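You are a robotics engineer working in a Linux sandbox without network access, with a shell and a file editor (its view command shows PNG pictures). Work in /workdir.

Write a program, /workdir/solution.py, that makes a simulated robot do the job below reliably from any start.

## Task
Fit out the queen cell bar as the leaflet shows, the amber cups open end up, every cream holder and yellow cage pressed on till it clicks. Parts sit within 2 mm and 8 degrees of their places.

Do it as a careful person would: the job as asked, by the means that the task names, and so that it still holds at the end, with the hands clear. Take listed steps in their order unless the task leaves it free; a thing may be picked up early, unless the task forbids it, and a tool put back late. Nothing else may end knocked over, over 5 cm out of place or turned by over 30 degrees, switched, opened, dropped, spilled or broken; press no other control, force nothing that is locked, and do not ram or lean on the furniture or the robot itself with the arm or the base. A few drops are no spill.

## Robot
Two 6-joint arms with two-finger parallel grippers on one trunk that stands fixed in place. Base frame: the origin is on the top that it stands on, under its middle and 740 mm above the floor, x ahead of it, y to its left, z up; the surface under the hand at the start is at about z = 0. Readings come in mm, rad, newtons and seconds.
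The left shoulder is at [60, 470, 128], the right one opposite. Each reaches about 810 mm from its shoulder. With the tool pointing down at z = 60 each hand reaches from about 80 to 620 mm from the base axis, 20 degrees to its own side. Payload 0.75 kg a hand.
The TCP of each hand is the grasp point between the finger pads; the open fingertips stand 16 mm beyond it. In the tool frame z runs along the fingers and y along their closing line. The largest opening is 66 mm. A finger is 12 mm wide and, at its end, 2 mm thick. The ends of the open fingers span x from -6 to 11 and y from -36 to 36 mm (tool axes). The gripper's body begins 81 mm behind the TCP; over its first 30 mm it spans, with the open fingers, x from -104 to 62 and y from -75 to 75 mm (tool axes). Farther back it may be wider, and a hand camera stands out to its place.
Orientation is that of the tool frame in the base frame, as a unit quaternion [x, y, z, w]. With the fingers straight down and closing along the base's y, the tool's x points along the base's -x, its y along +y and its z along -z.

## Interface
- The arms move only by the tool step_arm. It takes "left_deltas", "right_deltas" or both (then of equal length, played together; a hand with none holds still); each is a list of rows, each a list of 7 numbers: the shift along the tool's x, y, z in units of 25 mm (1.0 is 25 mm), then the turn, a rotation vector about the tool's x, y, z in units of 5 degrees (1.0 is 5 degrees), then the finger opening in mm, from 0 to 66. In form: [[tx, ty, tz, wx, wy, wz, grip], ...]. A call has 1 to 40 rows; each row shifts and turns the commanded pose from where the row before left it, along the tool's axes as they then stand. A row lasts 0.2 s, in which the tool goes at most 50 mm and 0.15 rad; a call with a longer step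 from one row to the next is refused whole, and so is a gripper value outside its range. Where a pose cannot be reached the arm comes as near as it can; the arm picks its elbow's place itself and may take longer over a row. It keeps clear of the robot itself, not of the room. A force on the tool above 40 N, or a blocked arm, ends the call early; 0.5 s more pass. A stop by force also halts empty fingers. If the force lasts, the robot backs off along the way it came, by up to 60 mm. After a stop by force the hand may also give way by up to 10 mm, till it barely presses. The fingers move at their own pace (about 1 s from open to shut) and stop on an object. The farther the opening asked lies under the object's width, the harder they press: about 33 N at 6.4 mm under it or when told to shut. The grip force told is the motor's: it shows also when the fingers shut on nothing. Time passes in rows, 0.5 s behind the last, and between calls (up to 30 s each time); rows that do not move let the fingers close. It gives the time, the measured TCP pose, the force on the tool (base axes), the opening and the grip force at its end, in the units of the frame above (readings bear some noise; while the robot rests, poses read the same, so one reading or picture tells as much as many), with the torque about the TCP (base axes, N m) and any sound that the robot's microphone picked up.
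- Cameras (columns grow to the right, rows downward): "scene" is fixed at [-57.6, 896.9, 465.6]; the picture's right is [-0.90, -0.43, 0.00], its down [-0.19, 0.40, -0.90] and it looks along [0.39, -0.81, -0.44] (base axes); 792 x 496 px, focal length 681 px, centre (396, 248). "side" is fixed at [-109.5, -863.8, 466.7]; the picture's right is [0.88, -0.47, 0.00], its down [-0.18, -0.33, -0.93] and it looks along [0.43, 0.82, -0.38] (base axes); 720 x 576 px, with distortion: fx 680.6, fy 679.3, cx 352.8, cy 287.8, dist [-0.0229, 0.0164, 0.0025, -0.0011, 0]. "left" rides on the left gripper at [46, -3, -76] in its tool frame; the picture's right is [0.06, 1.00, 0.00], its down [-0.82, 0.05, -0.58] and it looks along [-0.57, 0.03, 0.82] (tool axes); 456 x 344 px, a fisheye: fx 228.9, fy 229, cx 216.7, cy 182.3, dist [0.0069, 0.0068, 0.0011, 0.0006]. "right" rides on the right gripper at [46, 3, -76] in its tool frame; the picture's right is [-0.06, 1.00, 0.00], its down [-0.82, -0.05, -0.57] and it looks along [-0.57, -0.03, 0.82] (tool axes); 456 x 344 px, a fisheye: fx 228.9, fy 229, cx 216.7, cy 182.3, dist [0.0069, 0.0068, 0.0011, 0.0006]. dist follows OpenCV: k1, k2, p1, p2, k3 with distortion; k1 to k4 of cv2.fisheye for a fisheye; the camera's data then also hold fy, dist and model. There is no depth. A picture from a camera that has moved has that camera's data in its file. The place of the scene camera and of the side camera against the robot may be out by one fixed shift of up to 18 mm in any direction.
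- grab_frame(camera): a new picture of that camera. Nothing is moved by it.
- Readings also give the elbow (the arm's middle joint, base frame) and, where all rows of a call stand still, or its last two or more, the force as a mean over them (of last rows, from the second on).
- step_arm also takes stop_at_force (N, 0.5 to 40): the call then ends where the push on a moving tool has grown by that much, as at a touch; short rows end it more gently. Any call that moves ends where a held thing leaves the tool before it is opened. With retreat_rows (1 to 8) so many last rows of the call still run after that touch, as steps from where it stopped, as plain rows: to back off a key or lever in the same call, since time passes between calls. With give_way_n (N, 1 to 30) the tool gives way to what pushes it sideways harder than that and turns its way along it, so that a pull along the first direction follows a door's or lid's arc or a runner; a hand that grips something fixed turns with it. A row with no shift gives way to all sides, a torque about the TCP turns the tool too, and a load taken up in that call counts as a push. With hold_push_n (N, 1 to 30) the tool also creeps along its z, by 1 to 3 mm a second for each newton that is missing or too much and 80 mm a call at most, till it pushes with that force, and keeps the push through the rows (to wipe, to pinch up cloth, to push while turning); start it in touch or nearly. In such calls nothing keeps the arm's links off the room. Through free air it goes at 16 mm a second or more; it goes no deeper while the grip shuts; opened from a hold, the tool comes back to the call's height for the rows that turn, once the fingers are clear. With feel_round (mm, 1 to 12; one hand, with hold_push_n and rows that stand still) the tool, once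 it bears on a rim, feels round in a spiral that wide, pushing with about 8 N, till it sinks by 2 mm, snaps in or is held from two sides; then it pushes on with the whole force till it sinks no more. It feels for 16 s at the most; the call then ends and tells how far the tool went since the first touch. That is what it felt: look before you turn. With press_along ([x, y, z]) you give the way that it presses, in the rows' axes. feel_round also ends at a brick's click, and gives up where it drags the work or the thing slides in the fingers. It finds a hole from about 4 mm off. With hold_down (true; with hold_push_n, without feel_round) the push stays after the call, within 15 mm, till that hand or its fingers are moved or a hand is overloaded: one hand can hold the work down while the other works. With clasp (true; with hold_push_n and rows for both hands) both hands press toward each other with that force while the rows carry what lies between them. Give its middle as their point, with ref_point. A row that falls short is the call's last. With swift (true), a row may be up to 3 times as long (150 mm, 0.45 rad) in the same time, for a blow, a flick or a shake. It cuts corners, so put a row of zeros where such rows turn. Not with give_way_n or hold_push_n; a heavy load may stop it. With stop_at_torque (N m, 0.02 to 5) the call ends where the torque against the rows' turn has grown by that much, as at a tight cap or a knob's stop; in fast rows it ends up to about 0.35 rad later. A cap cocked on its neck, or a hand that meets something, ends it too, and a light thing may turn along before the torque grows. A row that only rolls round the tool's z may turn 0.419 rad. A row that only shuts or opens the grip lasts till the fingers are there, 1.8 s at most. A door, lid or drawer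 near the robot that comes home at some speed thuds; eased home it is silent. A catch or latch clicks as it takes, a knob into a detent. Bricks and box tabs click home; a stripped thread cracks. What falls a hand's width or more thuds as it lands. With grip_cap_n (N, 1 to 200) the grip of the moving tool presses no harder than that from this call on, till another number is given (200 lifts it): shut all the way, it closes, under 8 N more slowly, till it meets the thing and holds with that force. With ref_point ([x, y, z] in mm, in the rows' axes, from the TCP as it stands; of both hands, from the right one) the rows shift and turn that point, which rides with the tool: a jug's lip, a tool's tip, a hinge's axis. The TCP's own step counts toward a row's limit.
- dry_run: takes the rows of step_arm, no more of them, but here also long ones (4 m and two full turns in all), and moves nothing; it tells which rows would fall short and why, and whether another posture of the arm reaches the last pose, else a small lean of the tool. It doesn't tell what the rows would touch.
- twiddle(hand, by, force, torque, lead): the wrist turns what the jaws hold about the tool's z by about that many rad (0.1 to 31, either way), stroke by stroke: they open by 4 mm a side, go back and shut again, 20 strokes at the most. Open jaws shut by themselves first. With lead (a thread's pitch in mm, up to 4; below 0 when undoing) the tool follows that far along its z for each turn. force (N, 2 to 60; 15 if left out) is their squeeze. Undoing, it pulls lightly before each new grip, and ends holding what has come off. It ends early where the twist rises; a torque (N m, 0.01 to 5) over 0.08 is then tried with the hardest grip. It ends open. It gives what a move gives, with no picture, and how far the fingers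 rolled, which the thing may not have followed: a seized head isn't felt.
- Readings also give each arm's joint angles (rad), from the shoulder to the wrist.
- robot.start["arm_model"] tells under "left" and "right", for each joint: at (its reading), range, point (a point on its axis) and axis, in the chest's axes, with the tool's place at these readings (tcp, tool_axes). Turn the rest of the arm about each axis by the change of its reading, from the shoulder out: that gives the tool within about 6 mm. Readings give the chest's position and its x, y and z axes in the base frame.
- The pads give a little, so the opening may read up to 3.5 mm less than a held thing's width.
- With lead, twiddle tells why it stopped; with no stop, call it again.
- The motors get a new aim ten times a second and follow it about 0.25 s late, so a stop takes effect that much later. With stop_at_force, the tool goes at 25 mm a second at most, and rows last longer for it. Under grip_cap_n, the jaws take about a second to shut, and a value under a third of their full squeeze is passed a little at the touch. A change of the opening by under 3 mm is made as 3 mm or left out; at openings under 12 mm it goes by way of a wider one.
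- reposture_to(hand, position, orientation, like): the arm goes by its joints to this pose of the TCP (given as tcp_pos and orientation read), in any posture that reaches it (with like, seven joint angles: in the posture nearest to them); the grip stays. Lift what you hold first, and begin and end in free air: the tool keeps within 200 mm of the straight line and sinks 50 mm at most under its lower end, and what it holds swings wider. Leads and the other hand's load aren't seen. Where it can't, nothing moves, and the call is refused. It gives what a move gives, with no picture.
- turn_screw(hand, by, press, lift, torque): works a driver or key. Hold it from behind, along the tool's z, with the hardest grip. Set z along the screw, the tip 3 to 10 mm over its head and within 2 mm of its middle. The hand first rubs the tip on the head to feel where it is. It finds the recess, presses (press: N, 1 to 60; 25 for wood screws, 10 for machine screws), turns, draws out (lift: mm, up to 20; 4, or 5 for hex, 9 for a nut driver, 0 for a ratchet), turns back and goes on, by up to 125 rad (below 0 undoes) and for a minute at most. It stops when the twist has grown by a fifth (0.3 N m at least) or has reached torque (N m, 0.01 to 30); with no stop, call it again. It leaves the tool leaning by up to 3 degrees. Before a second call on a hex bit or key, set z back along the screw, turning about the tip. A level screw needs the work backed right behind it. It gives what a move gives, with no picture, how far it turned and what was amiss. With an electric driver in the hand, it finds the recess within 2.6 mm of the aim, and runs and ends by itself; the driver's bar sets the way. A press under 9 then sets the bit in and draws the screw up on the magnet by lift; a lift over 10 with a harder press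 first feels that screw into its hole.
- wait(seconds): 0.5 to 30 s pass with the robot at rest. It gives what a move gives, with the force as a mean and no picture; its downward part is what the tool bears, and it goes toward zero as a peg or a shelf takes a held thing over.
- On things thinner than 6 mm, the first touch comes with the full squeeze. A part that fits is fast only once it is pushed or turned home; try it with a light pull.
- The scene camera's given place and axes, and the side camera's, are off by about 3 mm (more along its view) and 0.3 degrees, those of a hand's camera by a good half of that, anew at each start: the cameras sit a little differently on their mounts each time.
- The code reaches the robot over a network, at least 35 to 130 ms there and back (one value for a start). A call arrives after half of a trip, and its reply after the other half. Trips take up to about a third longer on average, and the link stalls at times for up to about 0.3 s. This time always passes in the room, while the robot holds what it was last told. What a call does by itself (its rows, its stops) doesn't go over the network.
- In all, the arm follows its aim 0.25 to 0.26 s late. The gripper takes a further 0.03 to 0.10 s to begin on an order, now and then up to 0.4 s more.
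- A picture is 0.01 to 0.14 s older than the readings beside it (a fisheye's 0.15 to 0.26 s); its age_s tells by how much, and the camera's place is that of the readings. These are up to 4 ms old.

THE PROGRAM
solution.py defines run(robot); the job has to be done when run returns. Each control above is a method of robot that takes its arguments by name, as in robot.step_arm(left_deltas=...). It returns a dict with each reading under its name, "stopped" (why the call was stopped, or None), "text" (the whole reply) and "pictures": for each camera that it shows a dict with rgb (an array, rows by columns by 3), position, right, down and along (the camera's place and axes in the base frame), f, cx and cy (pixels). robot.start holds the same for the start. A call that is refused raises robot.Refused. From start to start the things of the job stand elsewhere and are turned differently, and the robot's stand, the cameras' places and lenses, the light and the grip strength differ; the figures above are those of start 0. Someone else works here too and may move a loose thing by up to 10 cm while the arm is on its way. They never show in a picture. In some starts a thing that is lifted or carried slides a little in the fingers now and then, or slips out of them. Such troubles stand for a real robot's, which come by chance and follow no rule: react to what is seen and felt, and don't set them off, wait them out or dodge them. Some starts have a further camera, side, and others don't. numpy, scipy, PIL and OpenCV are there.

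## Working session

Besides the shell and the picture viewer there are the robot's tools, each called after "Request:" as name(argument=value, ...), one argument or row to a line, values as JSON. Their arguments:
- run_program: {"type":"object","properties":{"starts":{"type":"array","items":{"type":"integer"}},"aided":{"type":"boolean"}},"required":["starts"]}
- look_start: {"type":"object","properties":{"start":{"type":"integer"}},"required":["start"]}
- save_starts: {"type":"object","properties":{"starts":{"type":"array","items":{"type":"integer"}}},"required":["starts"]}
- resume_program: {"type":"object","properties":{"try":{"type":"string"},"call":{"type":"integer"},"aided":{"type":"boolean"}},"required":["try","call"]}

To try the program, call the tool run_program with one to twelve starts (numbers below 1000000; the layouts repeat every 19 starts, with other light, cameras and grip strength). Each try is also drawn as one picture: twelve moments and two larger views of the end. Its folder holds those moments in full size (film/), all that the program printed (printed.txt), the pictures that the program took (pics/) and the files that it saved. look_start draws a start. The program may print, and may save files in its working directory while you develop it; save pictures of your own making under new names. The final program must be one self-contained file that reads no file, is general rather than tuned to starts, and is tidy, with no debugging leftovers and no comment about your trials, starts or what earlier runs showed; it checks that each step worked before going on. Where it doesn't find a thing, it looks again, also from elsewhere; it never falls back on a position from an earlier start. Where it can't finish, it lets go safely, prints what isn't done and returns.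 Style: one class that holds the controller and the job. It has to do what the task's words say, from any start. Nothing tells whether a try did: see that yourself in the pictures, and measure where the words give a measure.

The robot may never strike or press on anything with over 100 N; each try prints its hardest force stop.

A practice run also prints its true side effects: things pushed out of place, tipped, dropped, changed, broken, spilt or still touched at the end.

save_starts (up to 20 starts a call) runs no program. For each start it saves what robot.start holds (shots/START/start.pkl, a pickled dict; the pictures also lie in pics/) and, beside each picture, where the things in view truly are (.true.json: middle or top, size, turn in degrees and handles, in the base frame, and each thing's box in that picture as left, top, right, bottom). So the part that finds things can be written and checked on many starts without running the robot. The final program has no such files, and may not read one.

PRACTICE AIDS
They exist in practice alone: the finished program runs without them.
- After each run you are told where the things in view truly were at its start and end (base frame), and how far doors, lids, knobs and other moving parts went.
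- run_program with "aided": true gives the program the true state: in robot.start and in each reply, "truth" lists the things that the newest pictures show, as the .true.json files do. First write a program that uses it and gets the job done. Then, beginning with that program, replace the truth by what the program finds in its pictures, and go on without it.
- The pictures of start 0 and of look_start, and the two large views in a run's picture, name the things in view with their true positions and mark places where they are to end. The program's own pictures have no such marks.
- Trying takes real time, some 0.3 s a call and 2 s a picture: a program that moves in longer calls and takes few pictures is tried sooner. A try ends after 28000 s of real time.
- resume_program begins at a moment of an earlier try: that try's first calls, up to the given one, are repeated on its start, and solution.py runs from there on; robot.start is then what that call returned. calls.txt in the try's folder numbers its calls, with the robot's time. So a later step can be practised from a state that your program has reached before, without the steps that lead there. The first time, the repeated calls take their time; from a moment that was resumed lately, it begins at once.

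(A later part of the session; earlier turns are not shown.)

```bash
cd /workdir; ls; wc -l src/*; cat src/10_head.py
```

```text
D1.pkl
D2.pkl
D3.pkl
S.pkl
built.py
cal0.pkl
cal1.py
cal2.py
cal3.py
cal4.py
dev.py
devlib.py
ds.py
dv.py
e1.py
e2.py
e3.py
fg.py
fg2.py
fits_cage.pkl
fits_cup.pkl
fits_holder.pkl
fr.py
fr2.py
jig0.py
jig1.py
jig2.py
kin.py
lib0.py
lib1.py
mk.py
mont.py
o.sh
pics
runs
shots
solution.py
src
start0
sv.py
t1.py
t2.py
t3.py
t4.py
t5.py
t6.py
t7.py
top.py
truth.pkl
v
wr.py
x0.py
x1.py
x2.py
  243 src/10_head.py
  201 src/20_arm.py
  246 src/30_view.py
  113 src/40_plan.py
   82 src/50_parts.py
   51 src/60_survey.py
  936 total
"""Fits out the queen cell bar: holders on the studs, cups in the holders, cages over the cups."""
import functools
import itertools
from types import SimpleNamespace as Record

import cv2
import numpy as np
from scipy import ndimage
from scipy.spatial.transform import Rotation

HANDS = ("left", "right")
MOVING_JOINTS = [0, 1, 3, 4, 5, 6]
EX, EY, UP = np.eye(3)
TOOL_DOWN = np.diag([-1.0, 1.0, -1.0])

# The arm: masses in kg, give of the joints in rad per N m, their slack in rad (bare, per N m).
LINK_MASSES = (0.8, 0.7, 0.8)
JOINT_GIVE = np.array([0.0, 3.4, 2.8, 0.0, 0.0, 0.0]) * 1e-3
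JOINT_SLACK = np.array([4.8, 2.5, 6.8, 2.2, 1.5, 4.0]) * 1e-3
SLACK_PER_LOAD = np.array([0.0, 1.35, 0.0, 0.0, 0.0, 0.0]) * 1e-3
LINK_FLEX = np.array([0.0, 0.5, 2.5, 4.0, 4.0, 0.0]) * 1e-3
# Spread of the calibration's unknowns: joint offsets, flex of the links, camera shift, camera turn.
CALIBRATION_SPREAD = np.r_[0.02, 0.02, 0.02, 0.05, 0.05, 0.07, 0.0007, 0.0012, 0.003, 0.003,
                           [2.0] * 3, [0.004] * 3]

# One finger's outline as its camera sees it (tool frame, y from the pad's face, mm):
# outer knuckle, near corner of the tip, far corner of the tip, far edge of the pad.
FINGER_OUTLINE = np.array([[17.6, 19.3, -30.5], [7.6, 0.0, 18.0], [-2.0, 0.0, 18.0], [-20.6, 4.5, -43.3]])

# The hand's hull (tool frame, mm). A finger's sections: z, least x, greatest x, thickness, margin.
FINGER_SECTIONS = ((17, -5, 11, 3, 0), (7, -7, 12, 7, 1), (-5, -11, 14, 11, 2), (-18, -15, 16, 16, 3),
                   (-32, -19, 18, 21, 4), (-48, -23, 23, 27, 6), (-64, -25, 25, 32, 8))
BODY_HULL = np.array([[x, y, z, 10] for x in np.linspace(-104, 62, 9) for y in np.linspace(-75, 75, 8)
                      for z in (-81, -111, -150) if z == -81 or x in (-104, 62) or abs(y) == 75])
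PAD_MIDDLE, TIP_Z, TIP_HALF_WIDTH = 2.5, 17.0, 8.0
PITCH_RANGE = (-55.0, 35.0)
APPROACH = 30.0
# Ways round an obstacle, smallest first: the arm is raised, drawn in and swung aside.
DETOURS = sorted((np.array([swing, -lift - 0.6 * fold, fold, 0, 0, 0])
                  for lift in (0, 0.06, 0.13, 0.22, 0.35, 0.5, 0.8) for fold in (0, 0.4, 0.8, 1.3)
                  for swing in (0, -0.15, 0.15, -0.4, 0.4)), key=lambda detour: np.abs(detour) @ [3, 2, 0, 0, 0, 0])

# The jig in its own frame (y along the bar), as boxes: y of the middle, half x, half y, foot, top.
JIG_FOOT = 0.9
SOCKET_YS = (-75.0, -25.0, 25.0, 75.0)
JIG_BOXES = np.array([[0, 34.3, 144.1, 0, 19.3], [0, 13.1, 129.7, 19.3, 31.6]]
                     + [[y, 12.3, 12.35, 31.6, 32.8] for y in SOCKET_YS]
                     + [[y, 27.8, 7.8, 32.5, 34.5] for y in (-116, 116)]) + [0, 0, 0, JIG_FOOT, JIG_FOOT]
PLATE_TOP = JIG_BOXES[2, 4]

# Where the left hand looks over the table from (x, y, pitch); the right one mirrors it.
OVERVIEW_STOPS = ((260, 420, 5), (380, 450, -8), (380, 200, -8), (270, 120, 5), (150, 210, 3))
HEADINGS = np.arange(-180.0, 180.0, 20.0)

# Light wood: lightness, redness and blueness as logarithms, and how far cameras and light may take them.
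WOOD_TONES, WOOD_TONE_SPREAD = np.array([5.1, 0.21, -0.32]), np.array([0.7, 0.16, 0.22])

# The parts, in mm about their middles. seat: the height of a fitted part's middle over the socket plate.
# profile: radius and height of each corner from the foot's middle to the top's, and the shade of the face after it.
SHAPES = {
    "holder": Record(radius=11.0, half=8.0, seat=8.0, pixel=0.5, scale=2.0, slots=0, profile=np.array([
        [0, -0.5, -0.7], [7, -0.5, -0.8], [7, -8, 0], [11, -8, -0.45], [11, 3, -0.36], [9.5, 3, -0.2], [9.5, 6.7, -0.08],
        [8.05, 8, 0], [7.05, 8, 0], [6.1, 6.6, -0.5], [6.1, 3.5, -0.29], [0, 3.5, 0]])),
    "cup": Record(radius=6.0, half=6.5, seat=17.8, pixel=0.4, scale=2.0, slots=0, profile=np.array([
        [0, -6.5, 0], [4.9, -6.5, -0.1], [5.5, 6.5, 0], [4, 6.5, -0.93], [3.6, -5, -1.3], [0, -5, 0]])),
    "cage": Record(radius=11.5, half=34.0, seat=45.3, pixel=0.8, scale=4.0, slots=8, profile=np.array([
        [0, 32, -0.7], [9.4, 32, -0.65], [9.4, -34, 0], [11, -34, 0], [11, -24.2, -0.15], [10.8, 26.6, 0],
        [10.8, 34, 0], [0, 34, 0]])),
}
# How a rendering's layers (outline, shade, normals, rim of the outline) usually show in the likeness and in
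# the lightness: their strengths, the spread of these, and the picture's noise.
LAYER_MODELS = ((np.array([0.85, 0, 0, 0, 0, 0]), np.array([0.06, 0.1, 0.01, 0.01, 0.01, 0.3]), 0.25),
                (np.array([0, 1.0, 0, 0, 0.22, 0]), np.array([0.4, 0.06, 0.1, 0.1, 0.1, 0.1]), 0.2))
SLOTTED_FACE = 4


def unit(v):
    v = np.asarray(v, float)
    return v / np.maximum(np.linalg.norm(v, axis=-1, keepdims=True), 1e-12)


def turn(vector):
    """The rotation matrix of a rotation vector."""
    return cv2.Rodrigues(np.asarray(vector, float))[0]


def turn_of(matrix):
    return Rotation.from_matrix(matrix).as_rotvec()


def about(axis, degrees):
    return turn(np.radians(degrees) * np.asarray(axis, float))


def tool_axes(heading, pitch):
    """The tool pointing down, its camera away from the heading; a pitch below 0 points it toward the heading."""
    return about(UP, heading) @ TOOL_DOWN @ about(EY, pitch)


def bearing(vector):
    return np.degrees(np.arctan2(vector[1], vector[0]))


def wrap(degrees):
    return (degrees + 180) % 360 - 180


def angle_between(a, b):
    return np.degrees(np.arccos(np.clip(np.dot(unit(a), unit(b)), -1, 1)))


def nearest_rotation(matrix):
    u, _, vt = np.linalg.svd(np.asarray(matrix, float))
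    return u @ vt


def frame_of(axis):
    """Some right-handed axes whose third is this direction."""
    x, y, z = axis / np.linalg.norm(axis)
    sign = 1.0 if z >= 0 else -1.0
    k = -1 / (sign + z)
    return np.array([[1 + sign * x * x * k, x * y * k, x], [sign * x * y * k, sign + y * y * k, y], [-sign * x, -y, z]])


def rim_points(axis, radius, half):
    """Points round both ends and the middle of a cylinder."""
    angles = np.linspace(0, 2 * np.pi, 8, endpoint=False)
    return np.array([[radius * np.cos(a), radius * np.sin(a), h] for a in angles for h in (-half, 0, half)]) @ frame_of(axis).T


def jacobian(function, x, steps):
    """The function's value at x and its derivatives by forward differences."""
    value = function(x)
    columns = [(function(x + step * e) - value) / step for step, e in zip(steps, np.eye(len(x)))]
    return value, np.array(columns).T


def sample(image, pixels, interpolation=cv2.INTER_LINEAR):
    pixels = np.asarray(pixels, np.float32)
    return cv2.remap(image, pixels[..., 0], pixels[..., 1], interpolation)


def to_pixels(lens, points):
    """Projects points of the camera's frame through a fisheye."""
    radius = np.maximum(np.hypot(points[..., 0], points[..., 1]), 1e-9)
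    theta = np.arctan2(radius, points[..., 2])
    bent = theta * np.polyval([*lens.dist[::-1], 1.0], theta ** 2)
    return points[..., :2] * (bent / radius)[..., None] * lens.focal + lens.centre


def to_rays(lens, pixels):
    flat = (np.asarray(pixels, float) - lens.centre) / lens.focal
    bent = np.maximum(np.linalg.norm(flat, axis=-1), 1e-9)
    theta = bent
    for _ in range(8):
        theta = bent / np.polyval([*lens.dist[::-1], 1.0], theta ** 2)
    return np.concatenate([flat * (np.sin(theta) / bent)[..., None], np.cos(theta)[..., None]], -1)


def rays_hit_box(points, eye, low, high):
    """Tells for each point whether the box lies between it and the eye."""
    way = eye - points + 1e-9
    first, second = (low - points) / way, (high - points) / way
    enter, leave = np.minimum(first, second).max(1), np.maximum(first, second).min(1)
    return (enter < leave) & (leave > 0) & (enter < 1)


def ramp(values, low, high):
    return np.clip((values - low) / (high - low), 0, 1)


def likeness(kind, tones):
    """From 0 to 1, how much each pixel's tones are those of a thing of this kind."""
    light, red, blue = np.moveaxis(tones, -1, 0)
    green = -red - 0.6 * blue
    if kind == "cage":
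        return ramp(blue, -0.25, -0.8) * ramp(green, -0.05, 0.25)
    if kind == "cup":
        return ramp(red, 0.1, 0.35) * ramp(blue, -0.2, -0.6)
    if kind == "holder":
        return ramp(green, 0.005, 0.07) * ramp(red, -0.01, -0.08) * ramp(red, -0.33, -0.17) * ramp(light, -1.3, -0.9)
    if kind == "green":
        return ramp(red, -0.2, -0.35) * ramp(green, 0.15, 0.3)
    if kind == "brown":
        return ramp(red, 0.1, 0.25) * ramp(blue, -0.6, -0.35)
    return ramp(blue, 0.07, 0.16) * ramp(light, -0.8, -0.5)


def render(shape, centre, axis, eye, rays, softness):
    """The layers of a part's look along rays from an eye."""
    frame = frame_of(axis)
    origin, ways = (eye - centre) @ frame, rays.reshape(-1, 3) @ frame
    flat, toward = (ways[:, :2] ** 2).sum(1), ways[:, :2] @ origin[:2]
    near = np.flatnonzero(toward ** 2 >= flat * (origin[:2] @ origin[:2] - shape.radius ** 2))
    ways, flat, toward = ways[near], flat[near], toward[near]
    corners, edges = shape.profile[:-1, :2], np.diff(shape.profile[:, :2], axis=0)
    outward, upward = unit(edges[:, ::-1] * [1, -1]).T[..., None]
    gap = outward * corners[:, :1] + upward * (corners[:, 1:] - origin[2])
    a = outward ** 2 * flat - (upward * ways[:, 2]) ** 2 + 1e-15
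    b = outward ** 2 * toward + upward * ways[:, 2] * gap
    c = outward ** 2 * (origin[:2] @ origin[:2]) - gap ** 2
    depths = (-b - np.sign(outward) * np.sqrt(np.maximum(b * b - a * c, 0))) / a
    radii = np.sqrt(np.maximum(origin[:2] @ origin[:2] + depths * (2 * toward + depths * flat), 1e-9))
    across, up = radii - corners[:, :1], origin[2] + depths * ways[:, 2] - corners[:, 1:]
    along = (across * edges[:, :1] + up * edges[:, 1:]) / (edges ** 2).sum(1, keepdims=True)
    depths[(np.abs(across * outward + up * upward) > 1e-3) | (np.abs(along - 0.5) > 0.5)] = np.inf
    hit = np.flatnonzero(depths.min(0) < np.inf)
    face = depths[:, hit].argmin(0)
    points = origin + depths[face, hit, None] * ways[hit]
    normals = np.c_[points[:, :2] / radii[face, hit, None] * outward[face], upward[face]] @ frame.T
    layers = np.zeros((rays[..., 0].size, 5), np.float32)
    ripple = np.cos(2 * np.pi * shape.slots * along[face, hit]) * (face == SLOTTED_FACE) * bool(shape.slots)
    layers[near[hit]] = np.c_[np.ones(len(hit)), shape.profile[face, 2] * (1 - ripple), normals]
    layers = blur(layers.reshape(*rays.shape[:2], 5), softness)
    return np.dstack([layers, 4 * layers[..., 0] * (1 - layers[..., 0])])


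def blur(image, sigma):
    return cv2.GaussianBlur(image, (0, 0), sigma)


def box(middle, axes, half):
    return np.r_[middle, np.ravel(axes), half]


def distances(points, boxes):
    """From each point to the nearest of the boxes."""
    local = np.matmul(points - boxes[:, None, :3], boxes[:, 3:12].reshape(-1, 3, 3))
    beyond = np.abs(local) - boxes[:, None, 12:]
    return (np.linalg.norm(np.maximum(beyond, 0), axis=-1) + np.minimum(beyond.max(-1), 0)).min(0)


@functools.lru_cache(None)
def hand_hull(opening):
    """Spheres (x, y, z, radius) that cover the fingers and the gripper's body."""
    fingers = [[x, side * (opening / 2 + y), z, margin] for z, low, high, thickness, margin in FINGER_SECTIONS
               for x in np.linspace(low, high, 3) for y in (0, thickness) for side in (-1, 1)]
    return np.r_[fingers, BODY_HULL]


class Setback(Exception):
    """A step did not work; the job looks again and goes on."""
```

```bash
cd /workdir; cat src/20_arm.py src/30_view.py
```

```text
class QueenCellBar:
    """The controller of both arms and the job."""

    def __init__(self, robot):
        self.robot = robot
        self.reply = robot.start
        self.arms = {hand: self.build_arm(hand) for hand in HANDS}
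        self.jig = None
        self.jig_sightings = []
        self.fixtures = {}
        self.parts = []
        self.sockets = [Record(y=y, stack=[]) for y in SOCKET_YS]

    # ------------------------------------------------------------------ kinematics

    def build_arm(self, hand):
        """Takes an arm's dimensions from the robot's own model."""
        start = self.robot.start
        model = start["arm_model"][hand]
        chest = np.array(start["chest axes"], float).T
        points = np.array(model["point"], float)[MOVING_JOINTS] @ chest.T + start["chest position"]
        tcp = chest @ model["tcp"] + start["chest position"]
        shoulder, elbow, wrist = points[1], points[2], points[4]
        upper = np.linalg.norm(elbow - shoulder)
        side = chest @ model["axis"][1]
        lean = np.arctan2((elbow - shoulder) @ np.cross(side, UP), (elbow - shoulder)[2])
        arm = Record(hand=hand, shoulder=shoulder, upper=upper, fore=np.linalg.norm(wrist - elbow),
                     tool=np.linalg.norm(tcp - wrist), crank=lean - model["at"][1],
                     sense=np.sign(model["axis"][0][2]), limits=np.array(model["range"])[MOVING_JOINTS],
                     calibration=np.zeros(len(CALIBRATION_SPREAD)), finger_fit=None,
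                     bias=np.zeros(6), play=np.zeros(6), grip=66.0, held=None, lens=None, table_tones=[], parked=False)
        arm.q = self.read_joints(arm)
        arm.home = self.posture(arm, shoulder * [1, 0.9, 0] + [200, 0, 300], TOOL_DOWN)
        arm.command = arm.q + self.sag(arm, arm.q)
        return arm

    @staticmethod
    def chain(arm, q):
        """The tool's place and axes at these joint angles, with a point and the axis of each joint."""
        base = turn(UP * arm.sense * q[0])
        side = base[:, 1]
        elbow = arm.shoulder + arm.upper * (base @ [np.sin(q[1] + arm.crank), 0, np.cos(q[1] + arm.crank)])
        fore = base @ turn(EY * (q[1] + q[2])) @ turn(UP * arm.sense * q[3])
        wrist = elbow + arm.fore * fore[:, 2]
        axes = fore @ turn(EY * q[4]) @ turn(UP * arm.sense * q[5])
        return (wrist + arm.tool * axes[:, 2], axes,
                np.array([arm.shoulder, arm.shoulder, elbow, wrist, wrist, wrist]),
                np.array([UP * arm.sense, side, side, fore[:, 2] * arm.sense, fore[:, 1], axes[:, 2] * arm.sense]))

    @staticmethod
    def posture(arm, place, axes):
        """The joint angles that reach a pose, the wrist always bent the same way; None if it is too far."""
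        reach = place - arm.tool * axes[:, 2] - arm.shoulder
        span, a, b = np.linalg.norm(reach), arm.upper, arm.fore
        if not abs(a - b) + 1 < span < a + b - 1e-3:
            return None
        heading, slope = np.arctan2(reach[1], reach[0]), np.arctan2(np.hypot(*reach[:2]), reach[2])
        shoulder = slope - np.arccos((a * a + span * span - b * b) / (2 * a * span)) - arm.crank
        fore = slope + np.arccos((b * b + span * span - a * a) / (2 * b * span))
        w = (turn(UP * heading) @ turn(EY * fore)).T @ axes
        return np.array([arm.sense * heading, shoulder, fore - shoulder, arm.sense * np.arctan2(w[1, 2], w[0, 2]),
                         np.arccos(np.clip(w[2, 2], -1, 1)), arm.sense * np.arctan2(w[2, 1], -w[2, 0])])

    def loads(self, arm, q):
        """The torque that the arm's own weight puts on each joint, in N m."""
        place, axes, points, joint_axes = self.chain(arm, q)
        centres = (0.4 * points[1] + 0.6 * points[2], (points[2] + points[4]) / 2, place - 110 * axes[:, 2])
        torques = np.zeros(6)
        for mass, centre, carriers in zip(LINK_MASSES, centres, (2, 3, 6)):
            lever = (centre - points[:carriers]) * 9.81e-3 * mass
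            torques[:carriers] += lever[:, 0] * joint_axes[:carriers, 1] - lever[:, 1] * joint_axes[:carriers, 0]
        return torques

    def sag(self, arm, q):
        return -JOINT_GIVE * self.loads(arm, q)

    def slack(self, arm, q):
        return JOINT_SLACK + SLACK_PER_LOAD * np.abs(self.loads(arm, q))

    def joint_errors(self, arm, q, calibration=None):
        """How far the links truly stand from the motors' readings."""
        calibration = arm.calibration if calibration is None else calibration
        return calibration[:6] + (LINK_FLEX + np.r_[0, calibration[6:10], 0]) * self.loads(arm, q)

    def pose(self, arm, q=None, calibration=None):
        """The tool's true place and axes at these readings (by default the present ones)."""
        q = arm.q if q is None else q
        return self.chain(arm, q + self.joint_errors(arm, q, calibration))[:2]

    def solve(self, arm, place, axes):
        """The readings at which the tool truly has this pose, or None."""
        q = self.posture(arm, place, axes)
        return None if q is None else q - self.joint_errors(arm, q)

    def read_joints(self, arm):
        """The joint readings, refined by the finer reading of the tool's pose."""
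        rough = np.array(self.reply[f"{arm.hand}_joint angles"], float)[MOVING_JOINTS]
        axes = Rotation.from_quat(self.reply[f"{arm.hand}_orientation"]).as_matrix()
        return self.refine_joints(arm, rough, np.array(self.reply[f"{arm.hand}_tcp_pos"], float), axes, 0.002)

    def refine_joints(self, arm, rough, place, axes, axes_spread):
        now, now_axes, points, joint_axes = self.chain(arm, rough)
        rows = np.r_[np.cross(joint_axes, now - points).T / 0.1, joint_axes.T / axes_spread, np.eye(6) / 0.002]
        gaps = np.r_[(place - now) / 0.1, turn_of(axes @ now_axes.T) / axes_spread, np.zeros(6)]
        return rough + np.linalg.lstsq(rows, gaps, rcond=None)[0]

    # ------------------------------------------------------------------ motion

    def take(self, reply):
        """Notes a reply's readings, and where each joint stands within its slack."""
        self.reply = reply
        for arm in self.arms.values():
            arm.q = self.read_joints(arm)
            lag, slack = arm.command - arm.q - self.sag(arm, arm.q), self.slack(arm, arm.q)
            arm.play = np.clip(lag - arm.bias, -slack, slack)
            arm.bias = np.clip(lag - arm.play, -0.03, 0.03)
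        return reply

    def opening(self, arm):
        return self.reply[f"{arm.hand}_opening"]

    def between(self, arm, start, end, step=30.0):
        """Joint angles evenly spaced from start to end, each a short row from the one before."""
        swing = np.abs(end - start)
        length = np.linalg.norm(self.chain(arm, end)[0] - self.chain(arm, start)[0])
        count = int(max(length / step, swing.sum() / 0.14, swing[:3].max() / 0.06)) + 1
        return list(np.linspace(start, end, count + 1)[1:])

    def send(self, arm, commands, rest=0, **options):
        """Plays a list of joint commands as rows of step_arm, then some rows that stand still."""
        knots = [arm.command, *commands]
        commands = [q for a, b in zip(knots, knots[1:]) for q in self.between(arm, a, b)] + [knots[-1]] * rest
        for first in range(0, len(commands), 40):
            batch = commands[first:first + 40]
            poses = [self.chain(arm, q)[:2] for q in [arm.command] + batch]
            rows = [[*(axes.T @ (end - start) / 25), *(np.degrees(turn_of(axes.T @ end_axes)) / 5), arm.grip]
                    for (start, axes), (end, end_axes) in zip(poses, poses[1:])]
            reply = self.robot.step_arm(**{f"{arm.hand}_deltas": np.array(rows).tolist()}, **options)
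            arm.command = batch[-1]
            self.take(reply)
            if reply["stopped"]:
                arm.command, arm.bias = arm.q + self.sag(arm, arm.q), np.zeros(6)
                raise Setback(f"the {arm.hand} arm stopped: {reply['stopped']}")
        return self.reply

    def aim_for(self, arm, q, motion):
        """The command that brings the joints to q, each coming from the side that its motion tells."""
        play = np.where(np.abs(motion) > 4e-4, np.sign(motion) * self.slack(arm, q), arm.play)
        return q + self.sag(arm, q) + arm.bias + play

    def glide(self, arm, place, axes=None, step=8.0):
        """Moves the tool along a straight line to a pose."""
        here, here_axes = self.pose(arm)
        swing = np.zeros(3) if axes is None else turn_of(axes @ here_axes.T)
        count = int(max(np.linalg.norm(place - here) / step, np.linalg.norm(swing) / 0.08)) + 1
        path = [arm.q]
        for share in np.arange(1, count + 1) / count:
            q = self.solve(arm, here + share * (place - here), turn(share * swing) @ here_axes)
            if q is None or np.abs(q - path[-1]).max() > 0.6:
                raise Setback("a place is out of reach")
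            path.append(q)
        return self.send(arm, [self.aim_for(arm, q, q - arm.q) for q in path[1:]])

    def reposture(self, arm, q):
        """Goes by the joints to these readings; this also makes the commanded pose known again."""
        command = q + self.sag(arm, q)
        place, axes = self.chain(arm, command)[:2]
        reply = self.robot.reposture_to(hand=arm.hand, position=place.tolist(),
                                        orientation=Rotation.from_matrix(axes).as_quat().tolist(),
                                        like=np.insert(command, 2, 0.0).tolist())
        arm.command, arm.bias = command, np.zeros(6)
        return self.take(reply)

    def settle(self, arm, place, axes, tip, tolerance=0.4, height_tolerance=1.0, tries=10):
        """Nudges the joints till a point of the tool lies where that pose would put it."""
        goal = place + axes @ tip
        weights = np.r_[1, 1, tolerance / height_tolerance, [25.0] * 3]
        for attempt in range(tries + 1):
            here, here_axes, points, joint_axes = self.chain(arm, arm.q + self.joint_errors(arm, arm.q))
            point = here + here_axes @ tip
            error = np.r_[goal - point, turn_of(axes @ here_axes.T)]
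            if attempt == tries or (np.linalg.norm(error[:2]) < tolerance and abs(error[2]) < height_tolerance
                                    and np.linalg.norm(error[3:]) < 0.025):
                return error[:3]
            rates = np.r_[np.cross(joint_axes, point - points).T, joint_axes.T] * weights[:, None]
            choices = []
            for used in itertools.product((0, 1), repeat=3):
                free = np.array(used + (1, 1, 1), bool)
                motion = np.zeros(6)
                motion[free] = np.linalg.solve(rates[:, free].T @ rates[:, free] + 30 * np.eye(free.sum()),
                                               rates[:, free].T @ (error * weights))
                reversals = (motion[:3] * arm.play[:3] < 0).sum()
                cost = ((rates @ motion - error * weights) ** 2).sum() + (0.3 * sum(used) + reversals) * tolerance ** 2
                choices.append((cost, motion))
            motion = min(choices, key=lambda choice: choice[0])[1]
            self.send(arm, [self.aim_for(arm, arm.q + motion, motion)])

    def set_grip(self, arm, opening, **options):
        arm.grip = float(opening)
        return self.send(arm, [], rest=2, **options)

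    # ------------------------------------------------------------------ pictures

    def look(self, arm):
        """A picture of this hand's camera, once the arm is at rest."""
        self.send(arm, [], rest=1)
        return self.make_view(arm, self.robot.grab_frame(camera=arm.hand)["pictures"][arm.hand])

    def make_view(self, arm, picture):
        place = np.array(picture["position"], float)
        axes = nearest_rotation(np.array([picture["right"], picture["down"], picture["along"]]).T)
        image = np.asarray(picture["rgb"], np.float32)
        if arm.lens is None:
            tcp, hand_axes = self.chain(arm, arm.q)[:2]
            lens = Record(focal=np.array([picture["f"], picture["fy"]]), dist=list(picture["dist"]),
                          centre=np.array([picture["cx"], picture["cy"]]),
                          place=hand_axes.T @ (place - tcp), axes=hand_axes.T @ axes)
            lens.rays = to_rays(lens, np.moveaxis(np.indices(image.shape[:2])[::-1], 0, -1))
            arm.lens = lens
        hand_axes = axes @ arm.lens.axes.T
        q = self.refine_joints(arm, arm.q, place - hand_axes @ arm.lens.place, hand_axes, 0.0003)
        view = self.place_view(Record(arm=arm, lens=arm.lens, q=q, image=image, opening=self.opening(arm)))
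        view.tones = self.tones(view)
        return view

    def mount(self, arm, calibration=None):
        """The camera's true place and axes in the tool's frame."""
        calibration = arm.calibration if calibration is None else calibration
        return arm.lens.place + calibration[10:13], turn(calibration[13:16]) @ arm.lens.axes

    def camera_pose(self, arm, q, calibration=None):
        tcp, hand_axes = self.pose(arm, q, calibration)
        place, axes = self.mount(arm, calibration)
        return tcp + hand_axes @ place, hand_axes @ axes

    def place_view(self, view):
        """Gives a view the camera pose that the calibration now tells, and a mask of what the fingers leave free."""
        view.eye, view.axes = self.camera_pose(view.arm, view.q)
        view.free = self.free_pixels(view.arm, view.opening, margin=1.0 if view.arm.finger_fit else 3.5)
        return view

    def tones(self, view):
        """Each pixel's lightness, redness and blueness, against those of the table."""
        red, green, blue = np.moveaxis(np.log(blur(view.image, 0.6) + 6), -1, 0)
        tones = np.stack([green, red - green, blue - green], -1)
        wood = (view.free & ((view.lens.rays @ view.axes[2]) < -0.6) & (view.image.max(-1) < 245)
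                & (np.abs(tones - WOOD_TONES) < WOOD_TONE_SPREAD).all(-1))
        if wood.sum() > 3000 and len(view.arm.table_tones) < 9:
            view.arm.table_tones.append(np.median(tones[wood], 0))
        return tones - np.median(view.arm.table_tones or [WOOD_TONES], 0).astype(np.float32)

    def free_pixels(self, arm, opening, margin):
        eye, axes = self.mount(arm)
        ahead = unit(axes[:, 2] * [1, 0, 1])
        frame = np.array([EY, np.cross(ahead, EY), ahead]).T
        rays = arm.lens.rays @ axes.T @ frame
        across, down = np.moveaxis(rays[..., :2] / np.maximum(rays[..., 2:], 1e-3), -1, 0)
        free = arm.lens.rays[..., 2] > np.cos(np.radians(57))
        for side in (-1, 1):
            outline = ((FINGER_OUTLINE + [0, opening / 2, 0]) * [1, side, 1] - eye) @ frame
            knuckle, near, far, heel = outline[:, :2] / outline[:, 2:] * [side, 1]
            beyond = far + 4 * (heel - far)
            slack = margin / 100
            inner = np.interp(down, [near[1], far[1], beyond[1]], [near[0], far[0], beyond[0]])
            upper = np.interp(side * across, [near[0], knuckle[0]], [near[1], knuckle[1] - 0.01])
            free &= (side * across < inner - slack) | (down < upper - slack)
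        return free

    @staticmethod
    def project(view, points):
        return to_pixels(view.lens, (np.asarray(points, float) - view.eye) @ view.axes)

    @staticmethod
    def is_free(view, pixels):
        return sample(view.free.astype(np.uint8), np.atleast_2d(pixels)[None] if np.ndim(pixels) < 3 else pixels,
                      cv2.INTER_NEAREST).reshape(np.shape(pixels)[:-1]) > 0

    @staticmethod
    def find_edges(view, pixels, normals, reach):
        """Along each normal, the offset and height of the steepest rise in brightness."""
        offsets = np.arange(-reach - 1, reach + 1.01, 0.5)
        profiles = sample(view.image[..., 1], pixels[:, None] + offsets[:, None] * normals[:, None], cv2.INTER_CUBIC)
        rises = profiles[:, 2:] - profiles[:, :-2]
        best = rises[:, 1:-1].argmax(1) + 1
        before, peak, after = (rises[np.arange(len(pixels)), best + k] for k in (-1, 0, 1))
        shift = 0.25 * (before - after) / np.minimum(before - 2 * peak + after, -1e-6)
        return offsets[best + 1] + np.clip(shift, -0.5, 0.5), np.where((peak >= before) & (peak >= after), peak, 0)

    def fit_edges(self, view, points, tangents, brighter, camera, prior, reaches, usable):
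        """Fits the six numbers of camera(x) so that the model's edges meet those in the picture."""
        def pixels_of(x, these):
            eye, axes = camera(x)
            return to_pixels(view.lens, (these - eye) @ axes)

        x = np.zeros(6)
        for reach in reaches:
            pixels = pixels_of(x, points)
            normals = unit(pixels_of(x, points + tangents) - pixels)[:, ::-1] * [1, -1]
            normals *= np.sign(((pixels_of(x, points + brighter) - pixels) * normals).sum(1))[:, None]
            offsets, rises = self.find_edges(view, pixels, normals, reach)
            tried = usable(pixels + normals * (reach + 1)) & usable(pixels - normals * (reach + 1))
            good = tried & (rises > 4)
            if good.sum() < 12:
                return None
            found = (pixels + normals * offsets[:, None])[good]
            for _ in range(4):
                gaps, rates = jacobian(lambda y: ((pixels_of(y, points[good]) - found) * normals[good]).sum(1),
                                       x, [1e-2] * 3 + [1e-4] * 3)
                weights = 1 / (1 + (gaps / (reach / 4)) ** 2) / (0.5 * reach) ** 2
                information = rates.T @ (rates * weights[:, None])
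                x = x - np.linalg.solve(information + prior, rates.T @ (gaps * weights) + prior @ x)
        close = (np.abs(gaps) < 0.7).sum()
        return Record(x=x, information=information, prior=prior, count=close, share=close / tried.sum())

    # ------------------------------------------------------------------ the jig and the calibration

    def fit_fingers(self, view):
        """Finds from the open fingers' outline how the camera sits on the gripper."""
        points, tangents, outward = [], [], []
        for side in (-1, 1):
            outline = (FINGER_OUTLINE + [0, view.opening / 2, 0]) * [1, side, 1]
            for a, b, shares, away in ((0, 1, np.linspace(0.35, 0.95, 14), EX), (1, 2, np.linspace(0.25, 0.75, 5), -side * EY),
                                       (2, 3, np.linspace(0.05, 0.8, 18), -side * EY)):
                points += [outline[a] + share * (outline[b] - outline[a]) for share in shares]
                tangents += [unit(outline[b] - outline[a])] * len(shares)
                outward += [away] * len(shares)
        arm = view.arm
        return self.fit_edges(view, np.array(points), np.array(tangents), np.array(outward),
                              lambda x: self.mount(arm, np.r_[np.zeros(10), x]), np.diag(CALIBRATION_SPREAD[10:] ** -2),
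                              (12, 6, 3, 2), lambda pixels: np.ones(len(pixels), bool))

    def jig_edges(self, eye):
        """Points on the jig's contrasting edges that an eye sees, their directions and their brighter sides."""
        base_ys = np.arange(-140, 141, 5.0)
        gap_ys = np.r_[[y + d for y in (-50, 0, 50) for d in range(-9, 10, 3)],
                       [y + d for y in (-98, 98) for d in range(-6, 7, 3)]]
        across = np.arange(-9, 10, 3.0)
        edges = [(0, 0, -1, base_ys[np.abs(base_ys) > 48], 1), (0, 0, 1, base_ys, 1)]
        for side in (-1, 1):
            edges += [(0, 1, side, np.arange(-30, 31, 5.0), 1), (1, 0, side, gap_ys, -1), (1, 1, side, across, -1)]
            edges += [(plate, 1, side, across, 1) for plate in range(2, 6)]
            for clamp in (6, 7):
                edges += [(clamp, 1, side, np.array([-25, -22, -19, 19, 22, 25]), -1),
                          (clamp, 0, side, np.arange(-5, 6, 3.3), -1)]
        points, outward, brighter, owners = [], [], [], []
        for block, axis, side, spots, sign in edges:
            middle, half_x, half_y, foot, top = JIG_BOXES[block]
            normal = side * np.eye(3)[axis]
            face = middle * EY + normal * (half_x, half_y)[axis]
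            height = foot if (eye - face) @ normal > 0 else top
            points += [face + spot * np.eye(3)[1 - axis] + height * UP for spot in spots]
            outward += [normal] * len(spots)
            brighter += [sign * normal] * len(spots)
            owners += [block] * len(spots)
        points, owners, seen = np.array(points), np.array(owners), np.ones(len(points), bool)
        stacks = [block for socket in self.sockets for block in self.stack_blocks(socket)]
        for block, (middle, half_x, half_y, foot, top) in enumerate([*JIG_BOXES, *stacks]):
            margin = np.where((owners == block) | (block < 2) | ((owners == 1) & (block < 6)), -0.2, 1.0)[:, None]
            seen &= ~rays_hit_box(points, eye, np.array([-half_x, middle - half_y, foot]) - margin,
                                  np.array([half_x, middle + half_y, top]) + margin)
        return points[seen], np.cross(UP, np.array(outward)[seen]), np.array(brighter)[seen]

    @staticmethod
    def jig_frame(jig):
        return np.array([jig[0], jig[1], 0.0]), turn(UP * jig[2])

    def seat(self, socket, kind=None):
        """The middle of a part of this kind when it sits on a socket; without a kind, that of the plate."""
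        origin, axes = self.jig_frame(self.jig)
        return origin + axes @ [0, socket.y, PLATE_TOP + (SHAPES[kind].seat if kind else 0)]

    def seek_jig(self, view):
        """Seeks the jig anywhere in a picture, by its plan. Gives a score and its place and turn."""
        cell, height = 3.0, PLATE_TOP - 5
        xs, ys = np.arange(-100, 700, cell), np.arange(-600, 600, cell)
        pixels = self.project(view, np.stack([*np.meshgrid(xs, ys, indexing="ij"), np.full((len(xs), len(ys)), height)], -1))
        free = self.is_free(view, pixels).astype(np.float32)
        lightness, redness, _ = np.moveaxis(sample(view.tones, pixels), -1, 0)
        plan = (np.clip((-lightness - 0.35) / 0.4, 0, 1) * np.clip(redness / 0.1 + 0.5, 0, 1) - 0.4) * free
        grid = np.stack(np.meshgrid(*[np.arange(-55, 56) * cell] * 2, indexing="ij"), -1)
        best = (0.0, None)
        for yaw in np.radians(np.arange(-88, 90, 4)):
            x, y = np.abs(np.moveaxis(grid @ turn(UP * yaw)[:2, :2], -1, 0))
            base, bar = (x < 35) & (y < 145), (x < 13) & (y < 130)
            light = bar & (np.abs(np.abs(y - 50) - 25) > 12)
            weights = 1.0 * base - 2.5 * light - 0.8 * ((x < 52) & (y < 175) & ((x > 39) | (y > 150)))
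            scores = cv2.filter2D(plan, -1, (weights / base.sum()).astype(np.float32), borderType=cv2.BORDER_CONSTANT)
            i, j = np.unravel_index(scores.argmax(), scores.shape)
            if scores[i, j] > best[0]:
                best = (scores[i, j], np.array([xs[i], ys[j], yaw]))
        return best

    def fit_jig(self, view, jig, spread, search=0):
        """The camera's pose in the jig's frame; spread is how far (mm, rad) it may be from the expected one."""
        origin, jig_axes = self.jig_frame(jig)
        eye, axes = jig_axes.T @ (view.eye - origin), jig_axes.T @ view.axes
        points, tangents, brighter = self.jig_edges(eye)
        if search:
            shifts = np.array(list(itertools.product(range(-search, search + 1), repeat=2)))
            sides = [to_pixels(view.lens, (points + 3 * sign * brighter - eye) @ axes) + shifts[:, None] for sign in (1, -1)]
            contrast = sample(view.image[..., 1], sides[0]) - sample(view.image[..., 1], sides[1])
            du, dv = shifts[(contrast * self.is_free(view, sides[0]) * self.is_free(view, sides[1])).sum(1).argmax()]
            axes = axes @ turn(np.array([dv, -du, 0]) / view.lens.focal[0])
        fit = self.fit_edges(view, points, tangents, brighter, lambda x: (eye + x[:3], turn(x[3:]) @ axes),
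                             np.diag(np.repeat(spread, 3) ** -2.0), (5, 4, 3, 2, 1.5) if search else (4, 2.5, 1.5),
                             lambda pixels: self.is_free(view, pixels))
        if fit is None or fit.count < 45 or fit.share < 0.6:
            return None
        fit.eye, fit.axes, fit.arm, fit.q = eye + fit.x[:3], turn(fit.x[3:]) @ axes, view.arm, view.q
        return fit

    def calibrate(self):
        """Solves for both arms' errors and the jig's place from all sightings of the jig and the fingers."""
        size = len(CALIBRATION_SPREAD)
        state = np.r_[self.arms["left"].calibration, self.arms["right"].calibration, self.jig]
        prior = np.diag(np.r_[CALIBRATION_SPREAD, CALIBRATION_SPREAD, 1e3, 1e3, 1.0] ** -2.0)
        scatter = np.diag(np.repeat([0.4, 0.0015], 3) ** 2)
        steps = np.r_[CALIBRATION_SPREAD * 1e-3, 1e-2, 1e-2, 1e-5]
        for _ in range(3):
            normal, slope = prior.copy(), prior @ np.r_[state[:-3], 0, 0, 0]
            for k, arm in enumerate(self.arms.values()):
                if arm.finger_fit:
                    own = slice(k * size + 10, k * size + 16)
                    normal[own, own] += arm.finger_fit.information
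                    slope[own] += arm.finger_fit.information @ (state[own] - arm.finger_fit.x)
            for fit in self.jig_sightings:
                def gap(unknowns):
                    eye, axes = self.camera_pose(fit.arm, fit.q, unknowns[:size])
                    origin, jig_axes = self.jig_frame(unknowns[size:])
                    return np.r_[jig_axes.T @ (eye - origin) - fit.eye, turn_of(jig_axes.T @ axes @ fit.axes.T)]

                own = np.r_[np.arange(size) + size * HANDS.index(fit.arm.hand), 2 * size + np.arange(3)]
                error, rates = jacobian(gap, state[own], steps)
                weight = np.linalg.inv(np.linalg.inv(fit.information + 1e-6 * np.eye(6)) + scatter)
                fit.misfit = error @ weight @ error
                weight /= 1 + fit.misfit / 200 if len(self.jig_sightings) > 6 and fit.settled else 1
                fit.settled = True
                normal[np.ix_(own, own)] += rates.T @ weight @ rates
                slope[own] += rates.T @ weight @ error
            state = state - np.linalg.solve(normal, slope)
        self.arms["left"].calibration, self.arms["right"].calibration, self.jig = np.split(state, [size, 2 * size])

    def note_jig(self, fit):
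        fit.settled = False
        self.jig_sightings.append(fit)
        self.calibrate()
```

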